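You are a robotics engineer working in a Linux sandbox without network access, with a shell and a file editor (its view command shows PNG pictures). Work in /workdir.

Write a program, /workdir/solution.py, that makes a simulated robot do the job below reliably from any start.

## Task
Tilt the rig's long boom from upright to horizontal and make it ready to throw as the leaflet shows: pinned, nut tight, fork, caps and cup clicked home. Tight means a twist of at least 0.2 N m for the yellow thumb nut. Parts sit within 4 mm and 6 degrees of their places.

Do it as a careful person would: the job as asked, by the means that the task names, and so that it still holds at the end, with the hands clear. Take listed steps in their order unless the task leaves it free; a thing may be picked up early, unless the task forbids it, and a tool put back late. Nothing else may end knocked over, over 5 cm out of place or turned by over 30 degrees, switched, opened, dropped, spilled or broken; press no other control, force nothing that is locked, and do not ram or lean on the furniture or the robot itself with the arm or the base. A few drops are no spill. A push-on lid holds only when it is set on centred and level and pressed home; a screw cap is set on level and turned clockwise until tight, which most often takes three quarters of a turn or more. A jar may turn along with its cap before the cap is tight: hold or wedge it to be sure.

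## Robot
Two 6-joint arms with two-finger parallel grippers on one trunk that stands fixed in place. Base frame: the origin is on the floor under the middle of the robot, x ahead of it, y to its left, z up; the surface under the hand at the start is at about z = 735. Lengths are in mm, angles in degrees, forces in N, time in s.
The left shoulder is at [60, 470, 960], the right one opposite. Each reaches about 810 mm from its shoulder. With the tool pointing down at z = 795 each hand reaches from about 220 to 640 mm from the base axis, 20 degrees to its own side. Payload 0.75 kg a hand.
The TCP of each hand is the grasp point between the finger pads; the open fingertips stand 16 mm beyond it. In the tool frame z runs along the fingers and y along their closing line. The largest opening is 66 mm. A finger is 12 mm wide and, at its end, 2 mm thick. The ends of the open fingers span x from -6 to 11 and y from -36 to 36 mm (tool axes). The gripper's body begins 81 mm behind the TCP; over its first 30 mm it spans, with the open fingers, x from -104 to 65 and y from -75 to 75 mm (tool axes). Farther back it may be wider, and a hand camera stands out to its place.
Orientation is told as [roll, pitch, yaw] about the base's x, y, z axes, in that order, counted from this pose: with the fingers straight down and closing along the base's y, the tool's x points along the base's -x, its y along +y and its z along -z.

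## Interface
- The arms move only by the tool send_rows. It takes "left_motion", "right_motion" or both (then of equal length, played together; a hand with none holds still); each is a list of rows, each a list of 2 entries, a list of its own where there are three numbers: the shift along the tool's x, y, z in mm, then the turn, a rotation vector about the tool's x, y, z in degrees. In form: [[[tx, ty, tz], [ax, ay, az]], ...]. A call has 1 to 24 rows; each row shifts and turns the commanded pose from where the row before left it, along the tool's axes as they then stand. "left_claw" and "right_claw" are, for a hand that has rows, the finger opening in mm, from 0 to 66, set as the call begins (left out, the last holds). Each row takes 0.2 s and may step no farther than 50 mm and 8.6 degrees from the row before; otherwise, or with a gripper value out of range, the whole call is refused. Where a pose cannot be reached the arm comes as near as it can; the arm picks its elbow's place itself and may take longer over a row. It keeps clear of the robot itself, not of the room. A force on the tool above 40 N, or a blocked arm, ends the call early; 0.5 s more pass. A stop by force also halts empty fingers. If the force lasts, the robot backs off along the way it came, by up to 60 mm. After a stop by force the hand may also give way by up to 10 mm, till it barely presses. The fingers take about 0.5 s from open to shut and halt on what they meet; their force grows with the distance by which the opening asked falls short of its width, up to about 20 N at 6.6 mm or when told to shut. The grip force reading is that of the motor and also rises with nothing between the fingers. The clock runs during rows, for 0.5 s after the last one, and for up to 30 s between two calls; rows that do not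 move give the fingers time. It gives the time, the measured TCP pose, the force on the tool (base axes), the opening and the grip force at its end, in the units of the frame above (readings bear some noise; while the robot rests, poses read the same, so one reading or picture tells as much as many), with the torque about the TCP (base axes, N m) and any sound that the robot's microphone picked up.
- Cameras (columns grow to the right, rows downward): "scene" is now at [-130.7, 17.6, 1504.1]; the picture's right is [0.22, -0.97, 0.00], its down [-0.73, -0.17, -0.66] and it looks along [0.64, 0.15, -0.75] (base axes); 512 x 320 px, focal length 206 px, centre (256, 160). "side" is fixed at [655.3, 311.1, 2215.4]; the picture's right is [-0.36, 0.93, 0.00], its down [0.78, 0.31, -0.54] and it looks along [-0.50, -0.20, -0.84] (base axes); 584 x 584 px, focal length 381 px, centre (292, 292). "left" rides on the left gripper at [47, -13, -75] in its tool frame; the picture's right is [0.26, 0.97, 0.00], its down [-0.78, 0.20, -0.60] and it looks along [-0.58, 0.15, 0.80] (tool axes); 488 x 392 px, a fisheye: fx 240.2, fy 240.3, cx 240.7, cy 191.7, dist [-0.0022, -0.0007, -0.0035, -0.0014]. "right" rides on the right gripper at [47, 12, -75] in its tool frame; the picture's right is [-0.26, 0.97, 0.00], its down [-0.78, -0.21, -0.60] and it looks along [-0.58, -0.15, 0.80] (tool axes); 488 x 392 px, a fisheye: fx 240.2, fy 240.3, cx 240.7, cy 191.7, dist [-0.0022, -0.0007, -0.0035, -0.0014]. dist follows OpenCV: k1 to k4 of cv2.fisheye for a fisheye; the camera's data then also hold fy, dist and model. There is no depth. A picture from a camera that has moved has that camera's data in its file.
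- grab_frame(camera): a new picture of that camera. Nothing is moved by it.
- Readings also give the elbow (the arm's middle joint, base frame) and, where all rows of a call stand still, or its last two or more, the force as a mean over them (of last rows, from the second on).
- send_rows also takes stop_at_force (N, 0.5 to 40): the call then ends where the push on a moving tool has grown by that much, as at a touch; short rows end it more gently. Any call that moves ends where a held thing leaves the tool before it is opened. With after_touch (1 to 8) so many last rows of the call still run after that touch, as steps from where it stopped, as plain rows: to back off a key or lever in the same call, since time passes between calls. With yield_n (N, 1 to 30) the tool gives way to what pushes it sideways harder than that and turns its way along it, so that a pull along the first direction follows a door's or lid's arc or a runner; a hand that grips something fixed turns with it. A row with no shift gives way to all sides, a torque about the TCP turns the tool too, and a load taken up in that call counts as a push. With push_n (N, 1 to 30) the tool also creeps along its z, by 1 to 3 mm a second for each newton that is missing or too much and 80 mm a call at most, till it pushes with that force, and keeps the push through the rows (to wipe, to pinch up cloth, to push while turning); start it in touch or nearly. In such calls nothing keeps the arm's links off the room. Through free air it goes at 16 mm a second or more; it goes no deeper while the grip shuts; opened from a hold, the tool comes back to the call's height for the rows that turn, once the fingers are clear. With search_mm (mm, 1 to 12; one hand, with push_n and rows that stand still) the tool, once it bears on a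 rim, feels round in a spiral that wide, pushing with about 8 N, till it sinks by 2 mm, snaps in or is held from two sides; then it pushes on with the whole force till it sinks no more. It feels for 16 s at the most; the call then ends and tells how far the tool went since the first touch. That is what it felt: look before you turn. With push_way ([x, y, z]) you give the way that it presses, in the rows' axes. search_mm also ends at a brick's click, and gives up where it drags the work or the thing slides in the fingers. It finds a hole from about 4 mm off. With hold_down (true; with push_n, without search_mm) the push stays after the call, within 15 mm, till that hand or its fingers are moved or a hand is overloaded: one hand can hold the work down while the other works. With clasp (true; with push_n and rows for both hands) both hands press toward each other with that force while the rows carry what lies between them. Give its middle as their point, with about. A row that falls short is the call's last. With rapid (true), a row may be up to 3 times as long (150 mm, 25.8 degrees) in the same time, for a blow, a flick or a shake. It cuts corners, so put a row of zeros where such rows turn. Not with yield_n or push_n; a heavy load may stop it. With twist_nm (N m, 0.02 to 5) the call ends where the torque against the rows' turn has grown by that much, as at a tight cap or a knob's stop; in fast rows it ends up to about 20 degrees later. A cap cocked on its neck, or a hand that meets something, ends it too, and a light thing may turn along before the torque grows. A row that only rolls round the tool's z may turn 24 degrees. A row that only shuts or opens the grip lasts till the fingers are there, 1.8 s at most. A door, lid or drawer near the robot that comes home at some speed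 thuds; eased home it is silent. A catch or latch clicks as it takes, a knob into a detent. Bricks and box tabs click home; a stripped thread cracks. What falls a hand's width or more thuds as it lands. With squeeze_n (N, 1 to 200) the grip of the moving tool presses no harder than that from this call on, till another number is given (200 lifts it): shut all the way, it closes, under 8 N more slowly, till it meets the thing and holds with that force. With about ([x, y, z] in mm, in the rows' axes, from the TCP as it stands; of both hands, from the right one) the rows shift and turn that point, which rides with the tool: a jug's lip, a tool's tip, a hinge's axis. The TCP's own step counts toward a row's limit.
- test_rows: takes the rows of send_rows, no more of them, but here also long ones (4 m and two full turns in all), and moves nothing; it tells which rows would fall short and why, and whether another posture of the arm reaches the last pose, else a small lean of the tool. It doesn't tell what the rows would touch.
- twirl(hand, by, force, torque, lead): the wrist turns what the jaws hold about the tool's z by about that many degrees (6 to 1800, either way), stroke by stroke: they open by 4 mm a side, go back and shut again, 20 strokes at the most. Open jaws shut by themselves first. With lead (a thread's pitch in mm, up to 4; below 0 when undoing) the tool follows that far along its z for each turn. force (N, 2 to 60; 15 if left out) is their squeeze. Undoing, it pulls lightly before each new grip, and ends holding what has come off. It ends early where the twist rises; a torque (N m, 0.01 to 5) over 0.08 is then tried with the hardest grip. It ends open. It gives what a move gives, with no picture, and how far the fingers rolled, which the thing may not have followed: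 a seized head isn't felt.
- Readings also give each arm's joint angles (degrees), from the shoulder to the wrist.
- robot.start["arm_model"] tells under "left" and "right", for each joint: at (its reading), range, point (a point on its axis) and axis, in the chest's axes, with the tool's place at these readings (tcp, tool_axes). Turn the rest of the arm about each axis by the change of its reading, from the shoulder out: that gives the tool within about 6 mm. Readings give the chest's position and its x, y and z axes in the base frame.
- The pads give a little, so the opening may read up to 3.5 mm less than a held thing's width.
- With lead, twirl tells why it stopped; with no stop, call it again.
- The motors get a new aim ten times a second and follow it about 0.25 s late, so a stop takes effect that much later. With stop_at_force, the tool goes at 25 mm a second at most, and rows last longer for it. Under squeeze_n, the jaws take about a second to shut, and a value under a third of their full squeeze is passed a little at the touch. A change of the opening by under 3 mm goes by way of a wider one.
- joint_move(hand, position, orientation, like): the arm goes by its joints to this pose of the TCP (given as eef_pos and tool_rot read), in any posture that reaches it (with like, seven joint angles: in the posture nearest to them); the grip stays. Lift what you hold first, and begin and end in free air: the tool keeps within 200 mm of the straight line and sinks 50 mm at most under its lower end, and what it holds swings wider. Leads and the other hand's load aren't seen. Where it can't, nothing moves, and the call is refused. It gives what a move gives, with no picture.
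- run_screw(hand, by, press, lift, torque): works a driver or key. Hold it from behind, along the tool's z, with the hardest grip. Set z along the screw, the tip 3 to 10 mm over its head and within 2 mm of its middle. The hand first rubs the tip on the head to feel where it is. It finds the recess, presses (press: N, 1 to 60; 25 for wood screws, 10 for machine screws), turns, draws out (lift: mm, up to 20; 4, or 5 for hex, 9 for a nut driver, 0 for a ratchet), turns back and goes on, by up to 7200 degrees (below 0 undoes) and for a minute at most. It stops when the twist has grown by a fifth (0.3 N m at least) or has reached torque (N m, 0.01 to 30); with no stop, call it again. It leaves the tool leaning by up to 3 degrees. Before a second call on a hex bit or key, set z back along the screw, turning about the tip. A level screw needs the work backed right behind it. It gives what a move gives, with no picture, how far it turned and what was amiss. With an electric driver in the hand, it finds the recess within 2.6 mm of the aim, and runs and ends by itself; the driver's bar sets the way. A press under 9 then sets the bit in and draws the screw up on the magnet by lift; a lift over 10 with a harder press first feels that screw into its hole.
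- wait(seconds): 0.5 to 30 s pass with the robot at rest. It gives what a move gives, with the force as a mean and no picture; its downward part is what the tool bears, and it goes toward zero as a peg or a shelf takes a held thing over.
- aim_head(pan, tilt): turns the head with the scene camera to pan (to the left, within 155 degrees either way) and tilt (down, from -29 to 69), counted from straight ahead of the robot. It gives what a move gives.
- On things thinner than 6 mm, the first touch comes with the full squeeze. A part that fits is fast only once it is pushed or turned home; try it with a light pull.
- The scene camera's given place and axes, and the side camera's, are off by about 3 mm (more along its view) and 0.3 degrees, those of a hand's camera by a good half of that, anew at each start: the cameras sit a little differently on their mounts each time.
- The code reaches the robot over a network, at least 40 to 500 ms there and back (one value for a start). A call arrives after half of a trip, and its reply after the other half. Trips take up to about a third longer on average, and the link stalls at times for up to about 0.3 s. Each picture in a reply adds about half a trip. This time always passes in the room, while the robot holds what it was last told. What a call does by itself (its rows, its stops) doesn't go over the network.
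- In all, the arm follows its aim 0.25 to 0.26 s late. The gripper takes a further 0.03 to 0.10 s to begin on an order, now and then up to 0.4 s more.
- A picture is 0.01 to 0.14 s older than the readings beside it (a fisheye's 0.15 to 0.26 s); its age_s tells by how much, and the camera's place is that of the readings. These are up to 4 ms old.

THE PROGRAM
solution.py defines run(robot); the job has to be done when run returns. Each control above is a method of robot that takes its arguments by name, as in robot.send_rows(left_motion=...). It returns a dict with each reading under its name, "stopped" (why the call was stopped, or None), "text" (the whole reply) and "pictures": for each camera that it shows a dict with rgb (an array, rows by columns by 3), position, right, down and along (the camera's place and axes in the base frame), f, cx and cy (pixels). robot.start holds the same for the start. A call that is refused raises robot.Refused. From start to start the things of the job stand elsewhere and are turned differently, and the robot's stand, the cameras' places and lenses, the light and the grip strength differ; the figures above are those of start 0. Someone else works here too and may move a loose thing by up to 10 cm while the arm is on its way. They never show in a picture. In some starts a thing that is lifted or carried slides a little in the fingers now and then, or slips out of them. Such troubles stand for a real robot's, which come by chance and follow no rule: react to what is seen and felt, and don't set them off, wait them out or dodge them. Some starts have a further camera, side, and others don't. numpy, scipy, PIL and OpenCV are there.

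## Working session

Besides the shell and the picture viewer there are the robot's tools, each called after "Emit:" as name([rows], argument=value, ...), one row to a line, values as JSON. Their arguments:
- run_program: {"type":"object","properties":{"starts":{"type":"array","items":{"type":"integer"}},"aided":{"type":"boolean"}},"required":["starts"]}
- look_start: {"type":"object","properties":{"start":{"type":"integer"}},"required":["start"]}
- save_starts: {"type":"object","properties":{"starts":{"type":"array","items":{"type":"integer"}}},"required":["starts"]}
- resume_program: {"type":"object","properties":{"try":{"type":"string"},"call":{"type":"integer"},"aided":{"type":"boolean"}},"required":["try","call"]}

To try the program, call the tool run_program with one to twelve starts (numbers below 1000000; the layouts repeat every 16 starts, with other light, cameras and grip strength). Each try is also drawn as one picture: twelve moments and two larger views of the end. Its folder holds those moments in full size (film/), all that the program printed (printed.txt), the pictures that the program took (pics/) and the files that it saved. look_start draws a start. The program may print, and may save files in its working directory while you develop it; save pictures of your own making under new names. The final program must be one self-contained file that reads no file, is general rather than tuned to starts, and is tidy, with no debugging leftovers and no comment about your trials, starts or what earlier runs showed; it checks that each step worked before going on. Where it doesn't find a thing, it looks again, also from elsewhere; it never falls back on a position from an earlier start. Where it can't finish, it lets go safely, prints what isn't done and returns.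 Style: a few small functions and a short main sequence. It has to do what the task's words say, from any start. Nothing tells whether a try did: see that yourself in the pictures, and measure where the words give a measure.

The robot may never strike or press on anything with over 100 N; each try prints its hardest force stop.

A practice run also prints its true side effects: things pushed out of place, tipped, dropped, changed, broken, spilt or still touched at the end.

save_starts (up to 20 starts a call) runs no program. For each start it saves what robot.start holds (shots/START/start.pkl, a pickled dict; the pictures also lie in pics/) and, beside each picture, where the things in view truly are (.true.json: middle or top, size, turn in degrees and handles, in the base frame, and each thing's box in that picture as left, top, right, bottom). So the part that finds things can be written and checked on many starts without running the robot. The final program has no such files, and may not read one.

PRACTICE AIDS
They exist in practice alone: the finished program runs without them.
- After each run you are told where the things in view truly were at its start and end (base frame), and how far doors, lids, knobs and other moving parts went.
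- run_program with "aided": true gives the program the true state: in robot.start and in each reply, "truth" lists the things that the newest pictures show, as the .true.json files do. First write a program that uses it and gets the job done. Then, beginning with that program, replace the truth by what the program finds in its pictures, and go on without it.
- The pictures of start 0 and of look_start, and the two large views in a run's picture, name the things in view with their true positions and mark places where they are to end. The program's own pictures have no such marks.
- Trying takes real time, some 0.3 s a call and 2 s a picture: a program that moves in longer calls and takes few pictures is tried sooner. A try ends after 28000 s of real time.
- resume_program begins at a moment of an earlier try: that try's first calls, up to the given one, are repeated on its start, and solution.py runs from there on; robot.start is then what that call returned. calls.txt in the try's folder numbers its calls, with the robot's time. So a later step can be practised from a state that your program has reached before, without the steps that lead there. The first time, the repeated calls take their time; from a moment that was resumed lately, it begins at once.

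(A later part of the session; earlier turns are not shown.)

```bash
cd /workdir; cat solution.py; wc -l w/src/*.py; cat w/hook.py
```

```text
import sys; sys.path[:0]=['/workdir/w','/workdir/w/src']
from hook import *
import h_work as S
standard(S)
def run(robot):
    robot=Log(robot)
    try: S.run(robot)
    finally: robot.save(); say('cpu %.0f'%time.process_time())
  236 w/src/a_geom.py
  177 w/src/b_models.py
  278 w/src/c_vision.py
  308 w/src/d_arm.py
  144 w/src/e_world.py
  293 w/src/f_see.py
  111 w/src/g_plan.py
  458 w/src/h_work.py
 2005 total
"debug hooks: wrap functions of the src modules"
import sys,time,pickle,copy,os,re,traceback
sys.path[:0]=['/workdir/w','/workdir/w/src']
import numpy as np, cv2
from dev import Log
MODS=[]
def wrap(name,after=None,before=None):
    mods=[m for n,m in sys.modules.items() if re.match(r'[a-z]_[a-z]+$',n) and hasattr(m,name) and '/w/src' in getattr(m,'__file__','')]
    f=getattr(mods[0],name)
    def g(*a,**k):
        t=time.time(); c=before(*a,**k) if before else None
        r=f(*a,**k)
        if after: after(r,time.time()-t,c,*a,**k)
        return r
    for m in mods: setattr(m,name,g)
OUT=[None]
def say(*a):
    if OUT[0] is None: OUT[0]=open('trace.txt','a')
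    print(*a,file=OUT[0],flush=True)
N=[0]; WORLD=[None]
def overlay(world,arm,tag='',view=None):
    import f_see as S
    from mod1 import draw
    from PIL import Image
    v=view or arm.view; B=S.inv(v.pose); N[0]+=1; f=v.fingers
    items=[(t.shape,B@t.pose,[(o.shape,B@o.pose,-.3) for o in world.known([t,world.stand])]) for t in world.known([world.stand])]
    im=(255*(np.clip(v.rgb,0,255)/255)**.8).astype(np.uint8); im=cv2.resize(im,None,fx=2,fy=2,interpolation=cv2.INTER_CUBIC)
    def dots(sh,T,bl,col):
        for u in S.Trace(v,sh,T,bl,0).pixels: cv2.circle(im,tuple(np.round(((u+.5)*2-.5)*8).astype(int)),5,col,-1,cv2.LINE_AA,3)
    for sh,T,bl in items: dots(sh,T,bl,(0,255,0))
    if arm and arm.held:
        v.fingers=f[:1]; dots(arm.held.shape,S.inv(arm.lens())@arm.in_hand,[],(0,255,255)); v.fingers=f
    Image.fromarray(im[::-1,::-1] if v.dist is not None else im).save(f'o{N[0]:03d}.jpg',quality=88); return N[0]
import h_work as _S
ARMK=('error','doubt','way','trim','load','a','command','mount','in_hand','gripped','sightings','opening','adrift','hold','snaps','pops')
def checkpoint(name,world,extra=None,quiet=False):
    R=world.arms[0].robot; n=len(R.log)-1+R.__dict__.get('offset',0)
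    st=dict(things=[(t.pose,t.fixed,t.merit) for t in world.things],tilt=world.tilt,zone=world.zone,call=n,extra=extra,
            arms=[({k:getattr(a,k,None) for k in ARMK},world.things.index(a.held) if a.held else None) for a in world.arms])
    pickle.dump(st,open(f'cp_{name}.pkl','wb'))
    if not quiet: say('== checkpoint',name,'call',n)
def start_no(): return int(re.search(r'start(\d+)',os.getcwd()).group(1))
def restore(robot,run,start,name):
    st=pickle.load(open(f'/workdir/runs/{run:03d}_start{start}/cp_{name}.pkl','rb'))
    class R: Refused=Exception
    R.start=pickle.load(open(f'/workdir/shots/{start%16}/start.pkl','rb'))
    W=_S.World([_S.Arm(R,x) for x in ('left','right')])
    for t,(p,f,m) in zip(W.things,st['things']): t.pose,t.fixed,t.merit=p,f,m
    W.tilt,W.zone=st['tilt'],st['zone']
    for a,(d,h) in zip(W.arms,st['arms']):
        a.__dict__.update(d); a.robot=robot; a.held=None if h is None else W.things[h]
    if robot is not None: robot.offset=st['call']
    return W,st['extra']
def wrap_method(cls,name,after=None,before=None):
    f=getattr(cls,name)
    def g(*a,**k):
        t=time.time(); c=before(*a,**k) if before else None
        r=f(*a,**k)
        if after: after(r,time.time()-t,c,*a,**k)
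        return r
    setattr(cls,name,g)
def notes(text): return [l for l in text.split('\n') if l and not l.startswith(('t:','left_','right_','chest','head','stops so far','left joints','right joints'))]
def standard(S):
    S.print=lambda *a: (say('!!!',*a),print(*a))
    from sv import true_parts
    def looked(r,dt,c,world,arm,parts=(),afresh=None):
        tp=true_parts(start_no(),world); WORLD[0]=world
        say('look',arm.side,overlay(world,arm) if not arm.held else '','%.1fs'%dt,arm.a.round(),' '.join('%s%s %.2f:%.0f'%(p.name[:3],'*'*(p in r),p.merit,min([np.linalg.norm(p.middle()-q) for n,q,y in tp if n==p.name]+[999])) for p in parts if p.pose is not None))
    wrap('look',looked)
    wrap('locate',lambda r,dt,c,world,arm: checkpoint('v%d'%(N[0]+1),world,(arm.side,len(arm.robot.log)-1),True))
    wrap('locate',lambda r,dt,c,world,arm: say(' locate %.0f'%r,S.untwist(S.inv(c)@arm.view.pose).round(1),'tilt %.2f'%world.tilt),lambda world,arm:arm.view.pose.copy())
    wrap('feel',lambda r,dt,c,arm: say(' feel',overlay(WORLD[0],arm),S.untwist(S.inv(S.PADS)@arm.in_hand@S.inv(arm.gripped)@S.PADS).round(1),'%.0f/%.0f'%r[0][:2],'%.0f/%.0f'%max(x[:2] for x in r[1]),'SLID'*(arm.in_hand is not r[0][2])))
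    wrap('refit',lambda r,dt,c,world,arm,part,T,*a: say(' refit',part.name,S.untwist(S.inv(T)@r[0]).round(1),'%.2f %.2f %.0f'%r[1:]))
    wrap('pick',None,lambda world,arm,part,hold,tool: say('pick',part.name,arm.side,S.untwist(part.holds[0][hold]).round(),arm.angles(tool).round()))
    wrap('relay',lambda r,dt,c,world,part,*a: say('relay',part.name,'%.1f'%r[0],'%.0fs'%dt))
    def followed(r,dt,c,arm,path,step=40,force=(0,0,0),**k):
        T=arm.tool(path[-1]); rp=arm.reply
        say('   mv',(T[:3,3]-c[:3,3]).round(1),'miss',arm.miss(T,(4,0,12)).round(1),'dq',np.array2string(path[-1]-arm.a,precision=2),arm.way.astype(int),'F',rp[arm.side+'_wrist_force'],'o',arm.opening,*(['push',np.round(force)] if np.any(force) else []),*notes(arm.reply['text']))
    wrap_method(S.Arm,'follow',followed,lambda arm,*a,**k: arm.tool())
    G=[None]
    def glide0(arm,T,point,way,short,*a): G[0]=(T,point,way); say('  glide',short[0][0],arm.miss(T,point).round(1),'rot',S.untwist(S.inv(arm.tool())@T)[3:].round(1))
    wrap_method(S.Arm,'glide',lambda r,*a,**k: say('  glide ->',r),glide0)
    wrap_method(S.Arm,'nudge',lambda r,dt,c,arm,p,d,*a: say('    n',d.round(1),arm.miss(*G[0][:2]).round(1),'%.0f'%arm.borne(),*notes(arm.reply['text'])))
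    wrap_method(S.Arm,'bear',lambda r,dt,c,arm,f: say('    s[%d]'%-f[2],(arm.tool()[:3,3]-c).round(1),arm.reply[arm.side+'_wrist_force'],*notes(arm.reply['text'])),lambda arm,f:arm.tool()[:3,3])
    wrap_method(S.Arm,'seek',lambda r,dt,c,arm,*a: say('   seek',arm.miss(*G[0][:2]).round(1),'%.0fs'%(arm.reply['t']-c),arm.reply[arm.side+'_wrist_force'],*[l[:110] for l in notes(arm.reply['text'])]),lambda arm,*a: arm.reply['t'])
    def wrung(r,dt,c,arm):
        say('  wring %.2f'%r,'lag %.1f'%(arm.command-arm.a)[5],'j6 %.0f'%arm.a[5],'o',arm.opening,arm.reply[arm.side+'_wrist_force'],*notes(arm.reply['text']))
    wrap_method(S.Arm,'wring',wrung)
    def called(r,dt,c,arm,control,**k):
        if arm.reply['stopped']: say('  STOP',arm.side,control,arm.a.round(),arm.reply[arm.side+'_wrist_force'],arm.reply[arm.side+'_wrist_torque'],arm.reply['stopped'][:130])
    wrap_method(S.Arm,'call',called)
    def tried(r,dt,c,world,step,*things):
        if step is not S.bring_forward: checkpoint(step.__name__+''.join(str(world.parts.index(t)) for t in things),world,quiet=True)
        say('== end',r,'t %.0f'%max(a.reply['t'] for a in world.arms),'call',len(world.arms[0].robot.log)-1,'tilt %.1f'%world.tilt); world.arms[0].robot.save()
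    wrap('attempt',tried,lambda world,step,*things: say('#####',step.__name__,*[t.name for t in things]))
    init=S.Trouble.__init__
    def troubled(self,*a): say('  TROUBLE',*a); init(self,*a)
    S.Trouble.__init__=troubled
    for n in ('reach_for','grip','line_up','enter','press','let_go','set_down','put_aside'):
        if hasattr(S,n): wrap(n,lambda r,dt,c,*a,n=n,**k: say('<',n,r if np.ndim(r)==0 else np.round(r,1) if np.ndim(r)==1 else '','%.0fs'%dt),lambda *a,n=n,**k: say('>',n))

def revisit(run,start,n):
    "the world as it was just after locating picture n, and the arm"
    W,(side,i)=restore(None,run,start,f'v{n}'); arm=W.arms[side=='right']
    L=pickle.load(open(f'/workdir/runs/{run:03d}_start{start}/log.pkl','rb')); arm.view=_S.View(L[i][2]['pictures'][side])
    for a in W.arms: a.aimed()
    return W,arm
```

```bash
cd /workdir; cat w/src/h_work.py
```

```text
from g_plan import *


# ---------------------------------------------------------------- handling a part

PADS = shift(PAD, 0, 11)
PRESSES = (4, 6, 8, 10, 12)
SLIDES = ((5, 0, 0), (-5, 0, 0), (0, 5, 0), (0, -5, 0), (0, 0, 10), (0, 0, -10))


def nearest(poses, T):
    """That of the poses which is turned least from T."""
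    return poses[np.einsum("nij,ij->n", poses[:, :3, :3], T[:3, :3]).argmax()]


def around(world, T):
    """The loose parts near a pose."""
    return [part for part in world.loose() if part.pose is not None and np.linalg.norm(part.middle() - T[:3, 3]) < part.shape.size + 90]


def reach_for(world, arm, part, hold, tool, spare=20):
    """Bring the open fingers round a part, looking on the way."""
    opening = min(part.holds[1][hold] + spare, 66)
    go(world, arm, arm.angles(tool @ shift(z=-50)), opening)
    for back in (22, 8):
        if part not in look(world, arm, around(world, tool), part) and not part.fixed:
            part.lose()
            raise Trouble(f"the {part.name} is not where it was")
        before, tool = tool, nearest(part.pose @ part.twins @ part.holds[0][hold], tool)
        if np.linalg.norm(untwist(inv(before) @ tool) / [8, 8, 8, 15, 15, 15]) > 1:
            raise Trouble(f"the {part.name} has moved")
        path = arm.line(tool @ shift(z=-back))
        if world.room(arm, arm.angles(tool), opening, [part], table=False) < -0.5:
            raise Trouble(f"there is no room round the {part.name}")
        arm.move(path)
    arm.glide(tool, PADS[:3, 3], tool[:3, 2], [(0, 1.2, 3)])


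def grip(arm, part, width):
    """Shut the fingers on a part."""
    arm.send([arm.command] * 5, claw=0)
    if not width - 5 < arm.opening < width + 3:
        let_go(arm, width + 12 - arm.opening)
        raise Trouble(f"the {part.name} is not between the fingers")


def let_go(arm, spare=12):
    """Open the fingers and draw them back."""
    arm.load = 0.0
    arm.bear(0 * Z)
    if arm.held:
        arm.held.pose, arm.held = arm.tool() @ arm.in_hand, None
    arm.send([arm.command] * 4, claw=np.clip(arm.opening + spare, 0, 66))
    arm.withdraw(-45 * arm.tool()[:3, 2])


def square(part, in_hand, hold):
    """The part's pose in the hand once the pads have centred it and lie flat on it."""
    twin = nearest(np.linalg.inv(part.twins @ part.holds[0][hold]), in_hand)
    x = untwist(inv(PADS) @ in_hand @ inv(twin) @ PADS)
    return PADS @ twist(x * [1, 0, 1, 0, 1, 0]) @ inv(PADS) @ twin


def feel(arm):
    """Find in the last picture how the held part sits between the fingers, where it may have slid."""
    view, back, shape = copy.copy(arm.view), inv(arm.lens()), arm.held.shape
    view.fingers = view.fingers[:1]
    view.__dict__.pop("free", None)

    def fitted(start, spreads, reaches):
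        place = lambda x: PADS @ twist(x) @ inv(PADS) @ start
        T = place(fit([(view, shape, lambda x: back @ place(x), lambda x: [])], spreads, reaches=reaches)[0])
        covered = view.outline(shape, view.pose @ back @ T) & view.free
        return judge(view, shape, view.pose @ back @ T, [])[2], np.sum(view.tint(shape.colour)[covered] - 0.5), T

    firm = fitted(arm.gripped, (1.2, 0.5, 1.2, 1.5, 2, 1.5), (8, 5, 3, 2))
    starts = [arm.in_hand] + [PADS @ twist([x, 0, z, 0, a, 0]) @ inv(PADS) @ arm.gripped for x, z, a in SLIDES]
    slid = [fitted(start, (4, 0.5, 4, 1.5, 8, 1.5), (10, 6, 3, 2)) for start in starts]
    likelier = [one for one in slid if one[0] > 1.25 * firm[0] + 3 and one[1] > firm[1]]
    arm.in_hand = max(likelier, key=lambda one: one[0] + one[1] / 30, default=firm)[2]
    arm.aimed()
    return firm, slid


def refit(world, arm, part, T, spreads):
    """The pose near T that a part on the rig has in the last picture, how well that bears it out, and the edges it explains."""
    view, back = arm.view, inv(arm.view.pose)
    blockers = world.blockers(view.pose, carry(T, part.shape.middle), part.shape.size, [part])
    x = fit([(view, part.shape, lambda x: back @ T @ twist(x), lambda x: blockers)], spreads, reaches=(8, 5, 3, 2))[0]
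    return (T @ twist(x), *judge(view, part.shape, T @ twist(x), blockers))


def pick(world, arm, part, hold, tool):
    reach_for(world, arm, part, hold, tool)
    grip(arm, part, part.holds[1][hold])
    arm.in_hand = arm.gripped = square(part, inv(arm.tool()) @ part.pose, hold)
    arm.held, arm.hold, arm.load = part, hold, part.mass
    arm.move(arm.line(moved(arm.tool(), Z * 30)))


def aim(arm, T, tool):
    """The pose of the tool, near this one, that gives the held part the pose T."""
    return nearest(T @ arm.held.twins @ inv(arm.in_hand), tool)


def set_down(world, arm, T, tool):
    """Lay the held part on the table at this pose."""
    part = arm.held
    go(world, arm, arm.angles(moved(aim(arm, T, tool), Z * 30)))
    look(world, arm, around(world, T))
    feel(arm)
    tool = aim(arm, T, tool)
    arm.move(arm.line(moved(tool, Z * 22)))
    arm.move(arm.line(moved(tool, Z * 8)))
    arm.glide(tool, PADS[:3, 3], -Z, [(-2, 3, 3)])
    let_go(arm)
    part.pose = T
    if part not in look(world, arm, [part], part):
        part.lose()


def put_aside(world, arm):
    """Set the held part down on the nearest handy spot."""
    part, plans = arm.held, []
    for T in itertools.islice(bare_spots(world, part), 40):
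        site = Site(world, arm, part, T, spare=12)
        plans.append((common_hold(part, [site], extra=np.where(np.arange(len(site.costs)) == arm.hold, 0, np.inf))[1], site))
    cost, site = min(plans, key=lambda plan: plan[0], default=(np.inf, None))
    if cost == np.inf:
        raise Trouble(f"there is no place for the {part.name}")
    set_down(world, arm, site.pose, site.tool(arm.hold))


def pass_on(world, part, plan):
    _, hold, start, goal = plan
    pick(world, start.arm, part, hold, start.tool(hold))
    set_down(world, start.arm, goal.pose, goal.tool(hold))


def find(world, part):
    survey(world, [part], part.last)
    if part.pose is not None:
        survey(world, [part], merit=0.45, looks=2)
    if part.pose is None:
        raise Trouble(f"the {part.name} is not to be seen")


def fetch(world, part):
    """Take a part in a hold that serves at its seat, by way of the table where need be. Returns the arm and the tool's pose there."""
    for moves in range(4):
        find(world, part)
        seats = seat_sites(world, part)
        cost, hold, start, goal = direct(part, part.pose, seats)
        plan = relay(world, part, seats) if cost > 2.5 + moves else (np.inf,)
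        if hold is not None and cost < plan[0] + 1:
            pick(world, start.arm, part, hold, start.tool(hold))
            return start.arm, goal.tool(hold)
        if plan[0] < np.inf:
            pass_on(world, part, plan)
        else:
            make_room(world, part)
    raise Trouble(f"there is no way to hold the {part.name}")


def make_room(world, part):
    """Move the nearest loose part away from this one."""
    for other in sorted(around(world, part.pose), key=lambda other: np.linalg.norm(other.middle() - part.middle()) - other.shape.size):
        plan = (np.inf,) if other is part else relay(world, other, seat_sites(world.foreseen(other), other))
        if plan[0] < np.inf:
            return pass_on(world, other, plan)
    raise Trouble(f"the {part.name} is out of reach")


# ---------------------------------------------------------------- fitting a part to the rig

def line_up(world, arm, tool):
    """Hold the part just before its seat, true to the way in and with the joints set going that way. Returns the tool's pose at home."""
    part = arm.held
    for tried in range(4):
        look(world, arm)
        feel(arm)
        if part.name == "cup":
            host = world.parts[2]
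            host.pose = refit(world, arm, host, host.pose, (0.6, 0.5, 0.1, 0.1, 0.1, 0.5))[0]
        seat, way, length = world.seat(part)
        tool = aim(arm, seat, tool)
        miss = arm.miss(tool, carry(arm.in_hand, part.nose))
        if tried and np.linalg.norm(untwist(inv(arm.tool()) @ tool)[3:]) < 1.3 + 0.3 * tried and np.linalg.norm(np.cross(miss, way)) < 2 + tried:
            break
        arm.move(arm.line(moved(tool, -way * (length + 22))))
        arm.move(arm.line(moved(tool, -way * (length + 10))))
    return tool


def enter(arm, tool, nose, way, length):
    """Slide the part's nose into its seat, and on till it is nearly home or held back."""
    if arm.glide(tool, nose, way, [(length + 1.5, 0.45, 3), (length - 3.5, 0.6, 1.5)]):
        miss = arm.miss(tool, nose)
        arm.glide(moved(tool, way * (miss @ way) - miss), nose, way, [(1.5, 3, 4)], 10 if arm.held.name == "extension" else 7)


def press(arm, way, forces):
    """Push harder and harder till something clicks or yields."""
    start, snaps = arm.tool(), arm.snaps
    for force in forces:
        if arm.snaps == snaps and np.linalg.norm(arm.miss(start, PADS[:3, 3])) < 6:
            arm.bear(way * force)


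def lead_in(world, arm, tool):
    """Lead the lined-up part into its seat, feeling for the hole where it meets the rim, and press it home. Returns whether it is in."""
    part, snaps, (_, way, length) = arm.held, arm.snaps, world.seat(arm.held)
    nose, found = carry(arm.in_hand, part.nose), True
    if part.name == "ball":
        arm.glide(tool, nose, way, [(2.5, 1, 2)], 4)
        return arm.miss(tool, nose) @ way < 8
    enter(arm, tool, nose, way, length)
    if part.name == "nut" or (arm.miss(tool, nose) @ way > 4.5 and arm.snaps == snaps):
        found = arm.seek(way, 3)
    if found and arm.miss(tool, nose) @ way < 4.5 and arm.snaps == snaps:
        press(arm, way, PRESSES if part.name in CLICKING else [3])
    miss = arm.miss(tool, nose)
    return found and miss @ way < 4.5 and np.linalg.norm(np.cross(miss, way)) < 5


def insert(world, arm, tool):
    """Bring the held part home in its seat; where it does not go in, draw back and look again. Returns whether it clicked."""
    part, snaps, (_, way, length) = arm.held, arm.snaps, world.seat(arm.held)
    for _ in range(4):
        with contextlib.suppress(Trouble):
            tool = line_up(world, arm, tool)
            if lead_in(world, arm, tool) and part.name not in CLICKING:
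                return False
        if arm.snaps > snaps or arm.lost_hold():
            return arm.snaps > snaps
        arm.withdraw(-way * (length + 16 - arm.miss(tool, carry(arm.in_hand, part.nose)) @ way))
        arm.anchor()
    raise Trouble(f"the {part.name} does not go in")


def check(world, arm, part, least):
    """Look whether a part sits at its seat."""
    look(world, arm)
    _, quality, shown, _ = refit(world, arm, part, part.pose, (0.7, 0.7, 1, 2, 1, 1))
    if quality < least and shown > 0.3:
        part.lose()
        raise Trouble(f"the {part.name} is not on the rig")


def grip_on_rig(world, arm, part, width):
    try:
        grip(arm, part, width)
    except Trouble:
        if part in world.parts:
            check(world, arm, part, 0.4)
        raise


@contextlib.contextmanager
def holding(world, part, arms):
    """For a while, one of these arms has something on the rig between its fingers."""
    sites = [Site(world, arm, part, part.pose, 0 * Z, 16) for arm in arms]
    hold, _, site = min(((*common_hold(part, [site], 20, leanings(part)), site) for site in sites), key=lambda plan: plan[1])
    if hold is None:
        raise Trouble(f"the {part.name} on the rig is out of reach")
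    reach_for(world, site.arm, part, hold, site.tool(hold), 16)
    grip_on_rig(world, site.arm, part, part.holds[1][hold])
    try:
        yield site.arm
    finally:
        let_go(site.arm, 16)


@contextlib.contextmanager
def staying(arm):
    """For a while, this arm stays where it is, and the other keeps clear of it."""
    arm.body.pose = arm.tool()
    try:
        yield
    finally:
        arm.body.pose = None


@contextlib.contextmanager
def clamped(world, arm):
    """For a while, the other arm clamps the inner cap to the boom: a push at the extension's far end would prise it off."""
    helper, clamp = world.arms[arm.sign < 0], joint()
    clamp.pose = world.boom.pose @ shift(0, -148, 12)
    arm.body.pose = arm.tool()
    try:
        with holding(world, clamp, [helper]):
            arm.body.pose = None
            helper.bear(0 * Z)
            with staying(helper):
                yield
    finally:
        with staying(arm):
            park(world, helper)


def steadied(world, arm, part):
    return clamped(world, arm) if part.name == "cup" else contextlib.nullcontext()


# ---------------------------------------------------------------- the leaflet's steps

def mount(world, part):
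    """Fetch a part and fit it. Its click, or else a look, tells that it is home."""
    arm, tool = fetch(world, part)
    seat, way, length = world.seat(part)
    go(world, arm, arm.angles(moved(aim(arm, seat, tool), -way * (length + 20))))
    with steadied(world, arm, part):
        clicked, lost = insert(world, arm, tool), arm.lost_hold()
        arm.held, part.pose, part.fixed = None, world.seat(part)[0], True
        let_go(arm)
    if not clicked:
        check(world, arm, part, 0.7 if lost else 0.4)
    elif part.name == "cap":
        look(world, arm)
        extension = world.parts[2]
        extension.pose = refit(world, arm, extension, extension.pose, (0.7, 0.8, 0.1, 0.1, 0.1, 1.2))[0]


def click_home(world):
    """Press the parts on the rig that should click, till none is missing."""
    for part in sorted(world.parts, key=lambda part: part.name != "cap"):
        if world.unsnapped() > 0 and part.fixed and part.name in CLICKING:
            with holding(world, part, [site.arm for site in seat_sites(world, part)]) as arm, steadied(world, arm, part):
                press(arm, -Z, PRESSES)


def gauge_boom(world):
    """Look whether the boom is tilted as far as believed, and if not, how far."""
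    arm = inspect(world, carry(world.rig.pose, world.rig.shape.points[::12] * [1, 1, 0] + 100 * Z), world.arms)
    back = inv(arm.view.pose)

    def explained(tilt):
        local = back @ world.boom_at(tilt)
        trace = Trace(arm.view, world.boom.shape, local, [(world.rig.shape, back @ world.rig.pose, 0)], 2)
        return (trace.share(local) - 0.3) * trace.weight.sum()

    tilt = max(np.arange(0.0, 60), key=explained)
    if abs(tilt - world.tilt) > 4:
        world.set_boom(tilt)


def lower_boom(world):
    boom, plans = world.boom, []
    for arm in world.arms:
        sites = [Site(world, arm, boom, world.boom_at(tilt), 0 * Z) for tilt in np.linspace(world.tilt, 0, 4)]
        plans.append((*common_hold(boom, sites, 30), arm))
    hold, _, arm = min(plans, key=lambda plan: plan[1])
    if hold is None:
        raise Trouble("the boom is out of reach")
    reach_for(world, arm, boom, hold, boom.pose @ boom.holds[0][hold])
    grip(arm, boom, boom.holds[1][hold])
    held, tilts = inv(boom.pose) @ arm.tool(), np.linspace(world.tilt, 0, 21)
    with contextlib.suppress(Trouble):
        for stretch in np.split(tilts[1:], 4):
            arm.follow([arm.angles(world.boom_at(tilt) @ held) for tilt in stretch], 10)
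        arm.follow([arm.angles(world.boom_at(0) @ held)], 4, -3 * Z, rest=2)
    world.set_boom(min(tilts, key=lambda tilt: np.linalg.norm(arm.miss(world.boom_at(tilt) @ held, PADS[:3, 3]))))
    let_go(arm, 18)
    gauge_boom(world)


def astride(arm, nut):
    """The tool's pose for turning the nut: on its axis, clear of the discs, with the wrist wound right back."""
    T = nut.pose @ shift(z=22.5) @ turn(X * 180)
    return arm.tool(np.r_[arm.angles(T)[:5], -150]) @ shift(x=-2)


def tighten(world):
    """Turn the nut down its thread, stroke by stroke, till in a fresh grip it resists with more than the twist asked for."""
    nut = world.parts[9]
    seat, way, _ = world.seat(nut)
    nut.pose = moved(seat, way * THREAD)
    arm = min(world.arms, key=lambda arm: strain(arm.angles(astride(arm, nut))))
    for _ in range(12):
        go(world, arm, arm.angles(moved(astride(arm, nut), -way * 32)), 42)
        look(world, arm)
        tool = astride(arm, nut)
        for back in (19, 7):
            arm.move(arm.line(moved(tool, -way * back)))
        arm.glide(tool, PADS[:3, 3], way, [(0, 1.2, 3)])
        grip_on_rig(world, arm, nut, 25)
        with contextlib.suppress(Trouble):
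            world.tight = arm.wring() > 0.26
            if not world.tight:
                arm.follow([np.r_[arm.a[:5], 150]], 40, 2 * way, twist_nm=0.35)
        arm.adrift = True
        let_go(arm, 16)
        if world.tight:
            return
    raise Trouble("the nut does not get tight")


def bring_forward(world, part):
    """Move a part to the front if the lowered boom would put it out of reach."""
    find(world, part)
    later = world.foreseen(part)
    seats = seat_sites(later, part)
    cost = direct(part, part.pose, seats)[0]
    if cost > 3:
        now = relay(world, part, seats)
        if now[0] + 1 < min(cost - 1, relay(later, part, seats)[0]):
            pass_on(world, part, now)


def unfinished(world):
    """What is still to do, in the leaflet's order: a name, the step and its arguments."""
    steps = [(not part.fixed, f"fit the {part.name}", mount, part) for part in world.parts]
    steps.insert(1, (world.tilt > 4, "lower the boom", lower_boom))
    steps.insert(-1, (not world.tight, "tighten the nut", tighten))
    steps.insert(0, (world.unsnapped() > 0, "click every part home", click_home))
    return [tuple(step) for undone, *step in steps if undone]


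def empty_hands(world):
    for arm in world.arms:
        if arm.held and arm.lost_hold():
            part = arm.held
            let_go(arm)
            part.lose()
        elif arm.held:
            put_aside(world, arm)


def attempt(world, step, *things):
    """Try a step, beginning with empty hands. Returns whether it went without a mishap."""
    try:
        empty_hands(world)
        step(world, *things)
    except Trouble as trouble:
        print(f"Mishap: {trouble}.")
        return False
    return True


def stand_back(world):
    for arm in world.arms:
        park(world, arm)


def run(robot):
    try:
        world = begin(robot)
    except Trouble as trouble:
        print(f"Nothing is done: {trouble}.")
        return
    for part in world.parts[1:]:
        any(attempt(world, bring_forward, part) for _ in range(3))
    tries = collections.Counter()
    while (steps := unfinished(world)) and tries[steps[0]] < 6:
        tries[steps[0]] += 1
        attempt(world, *steps[0][1:])
    any(attempt(world, stand_back) for _ in range(3))
    print("Not done: " + ", ".join(name for name, *_ in steps) + "." if steps else "The boom is ready to throw.")
```

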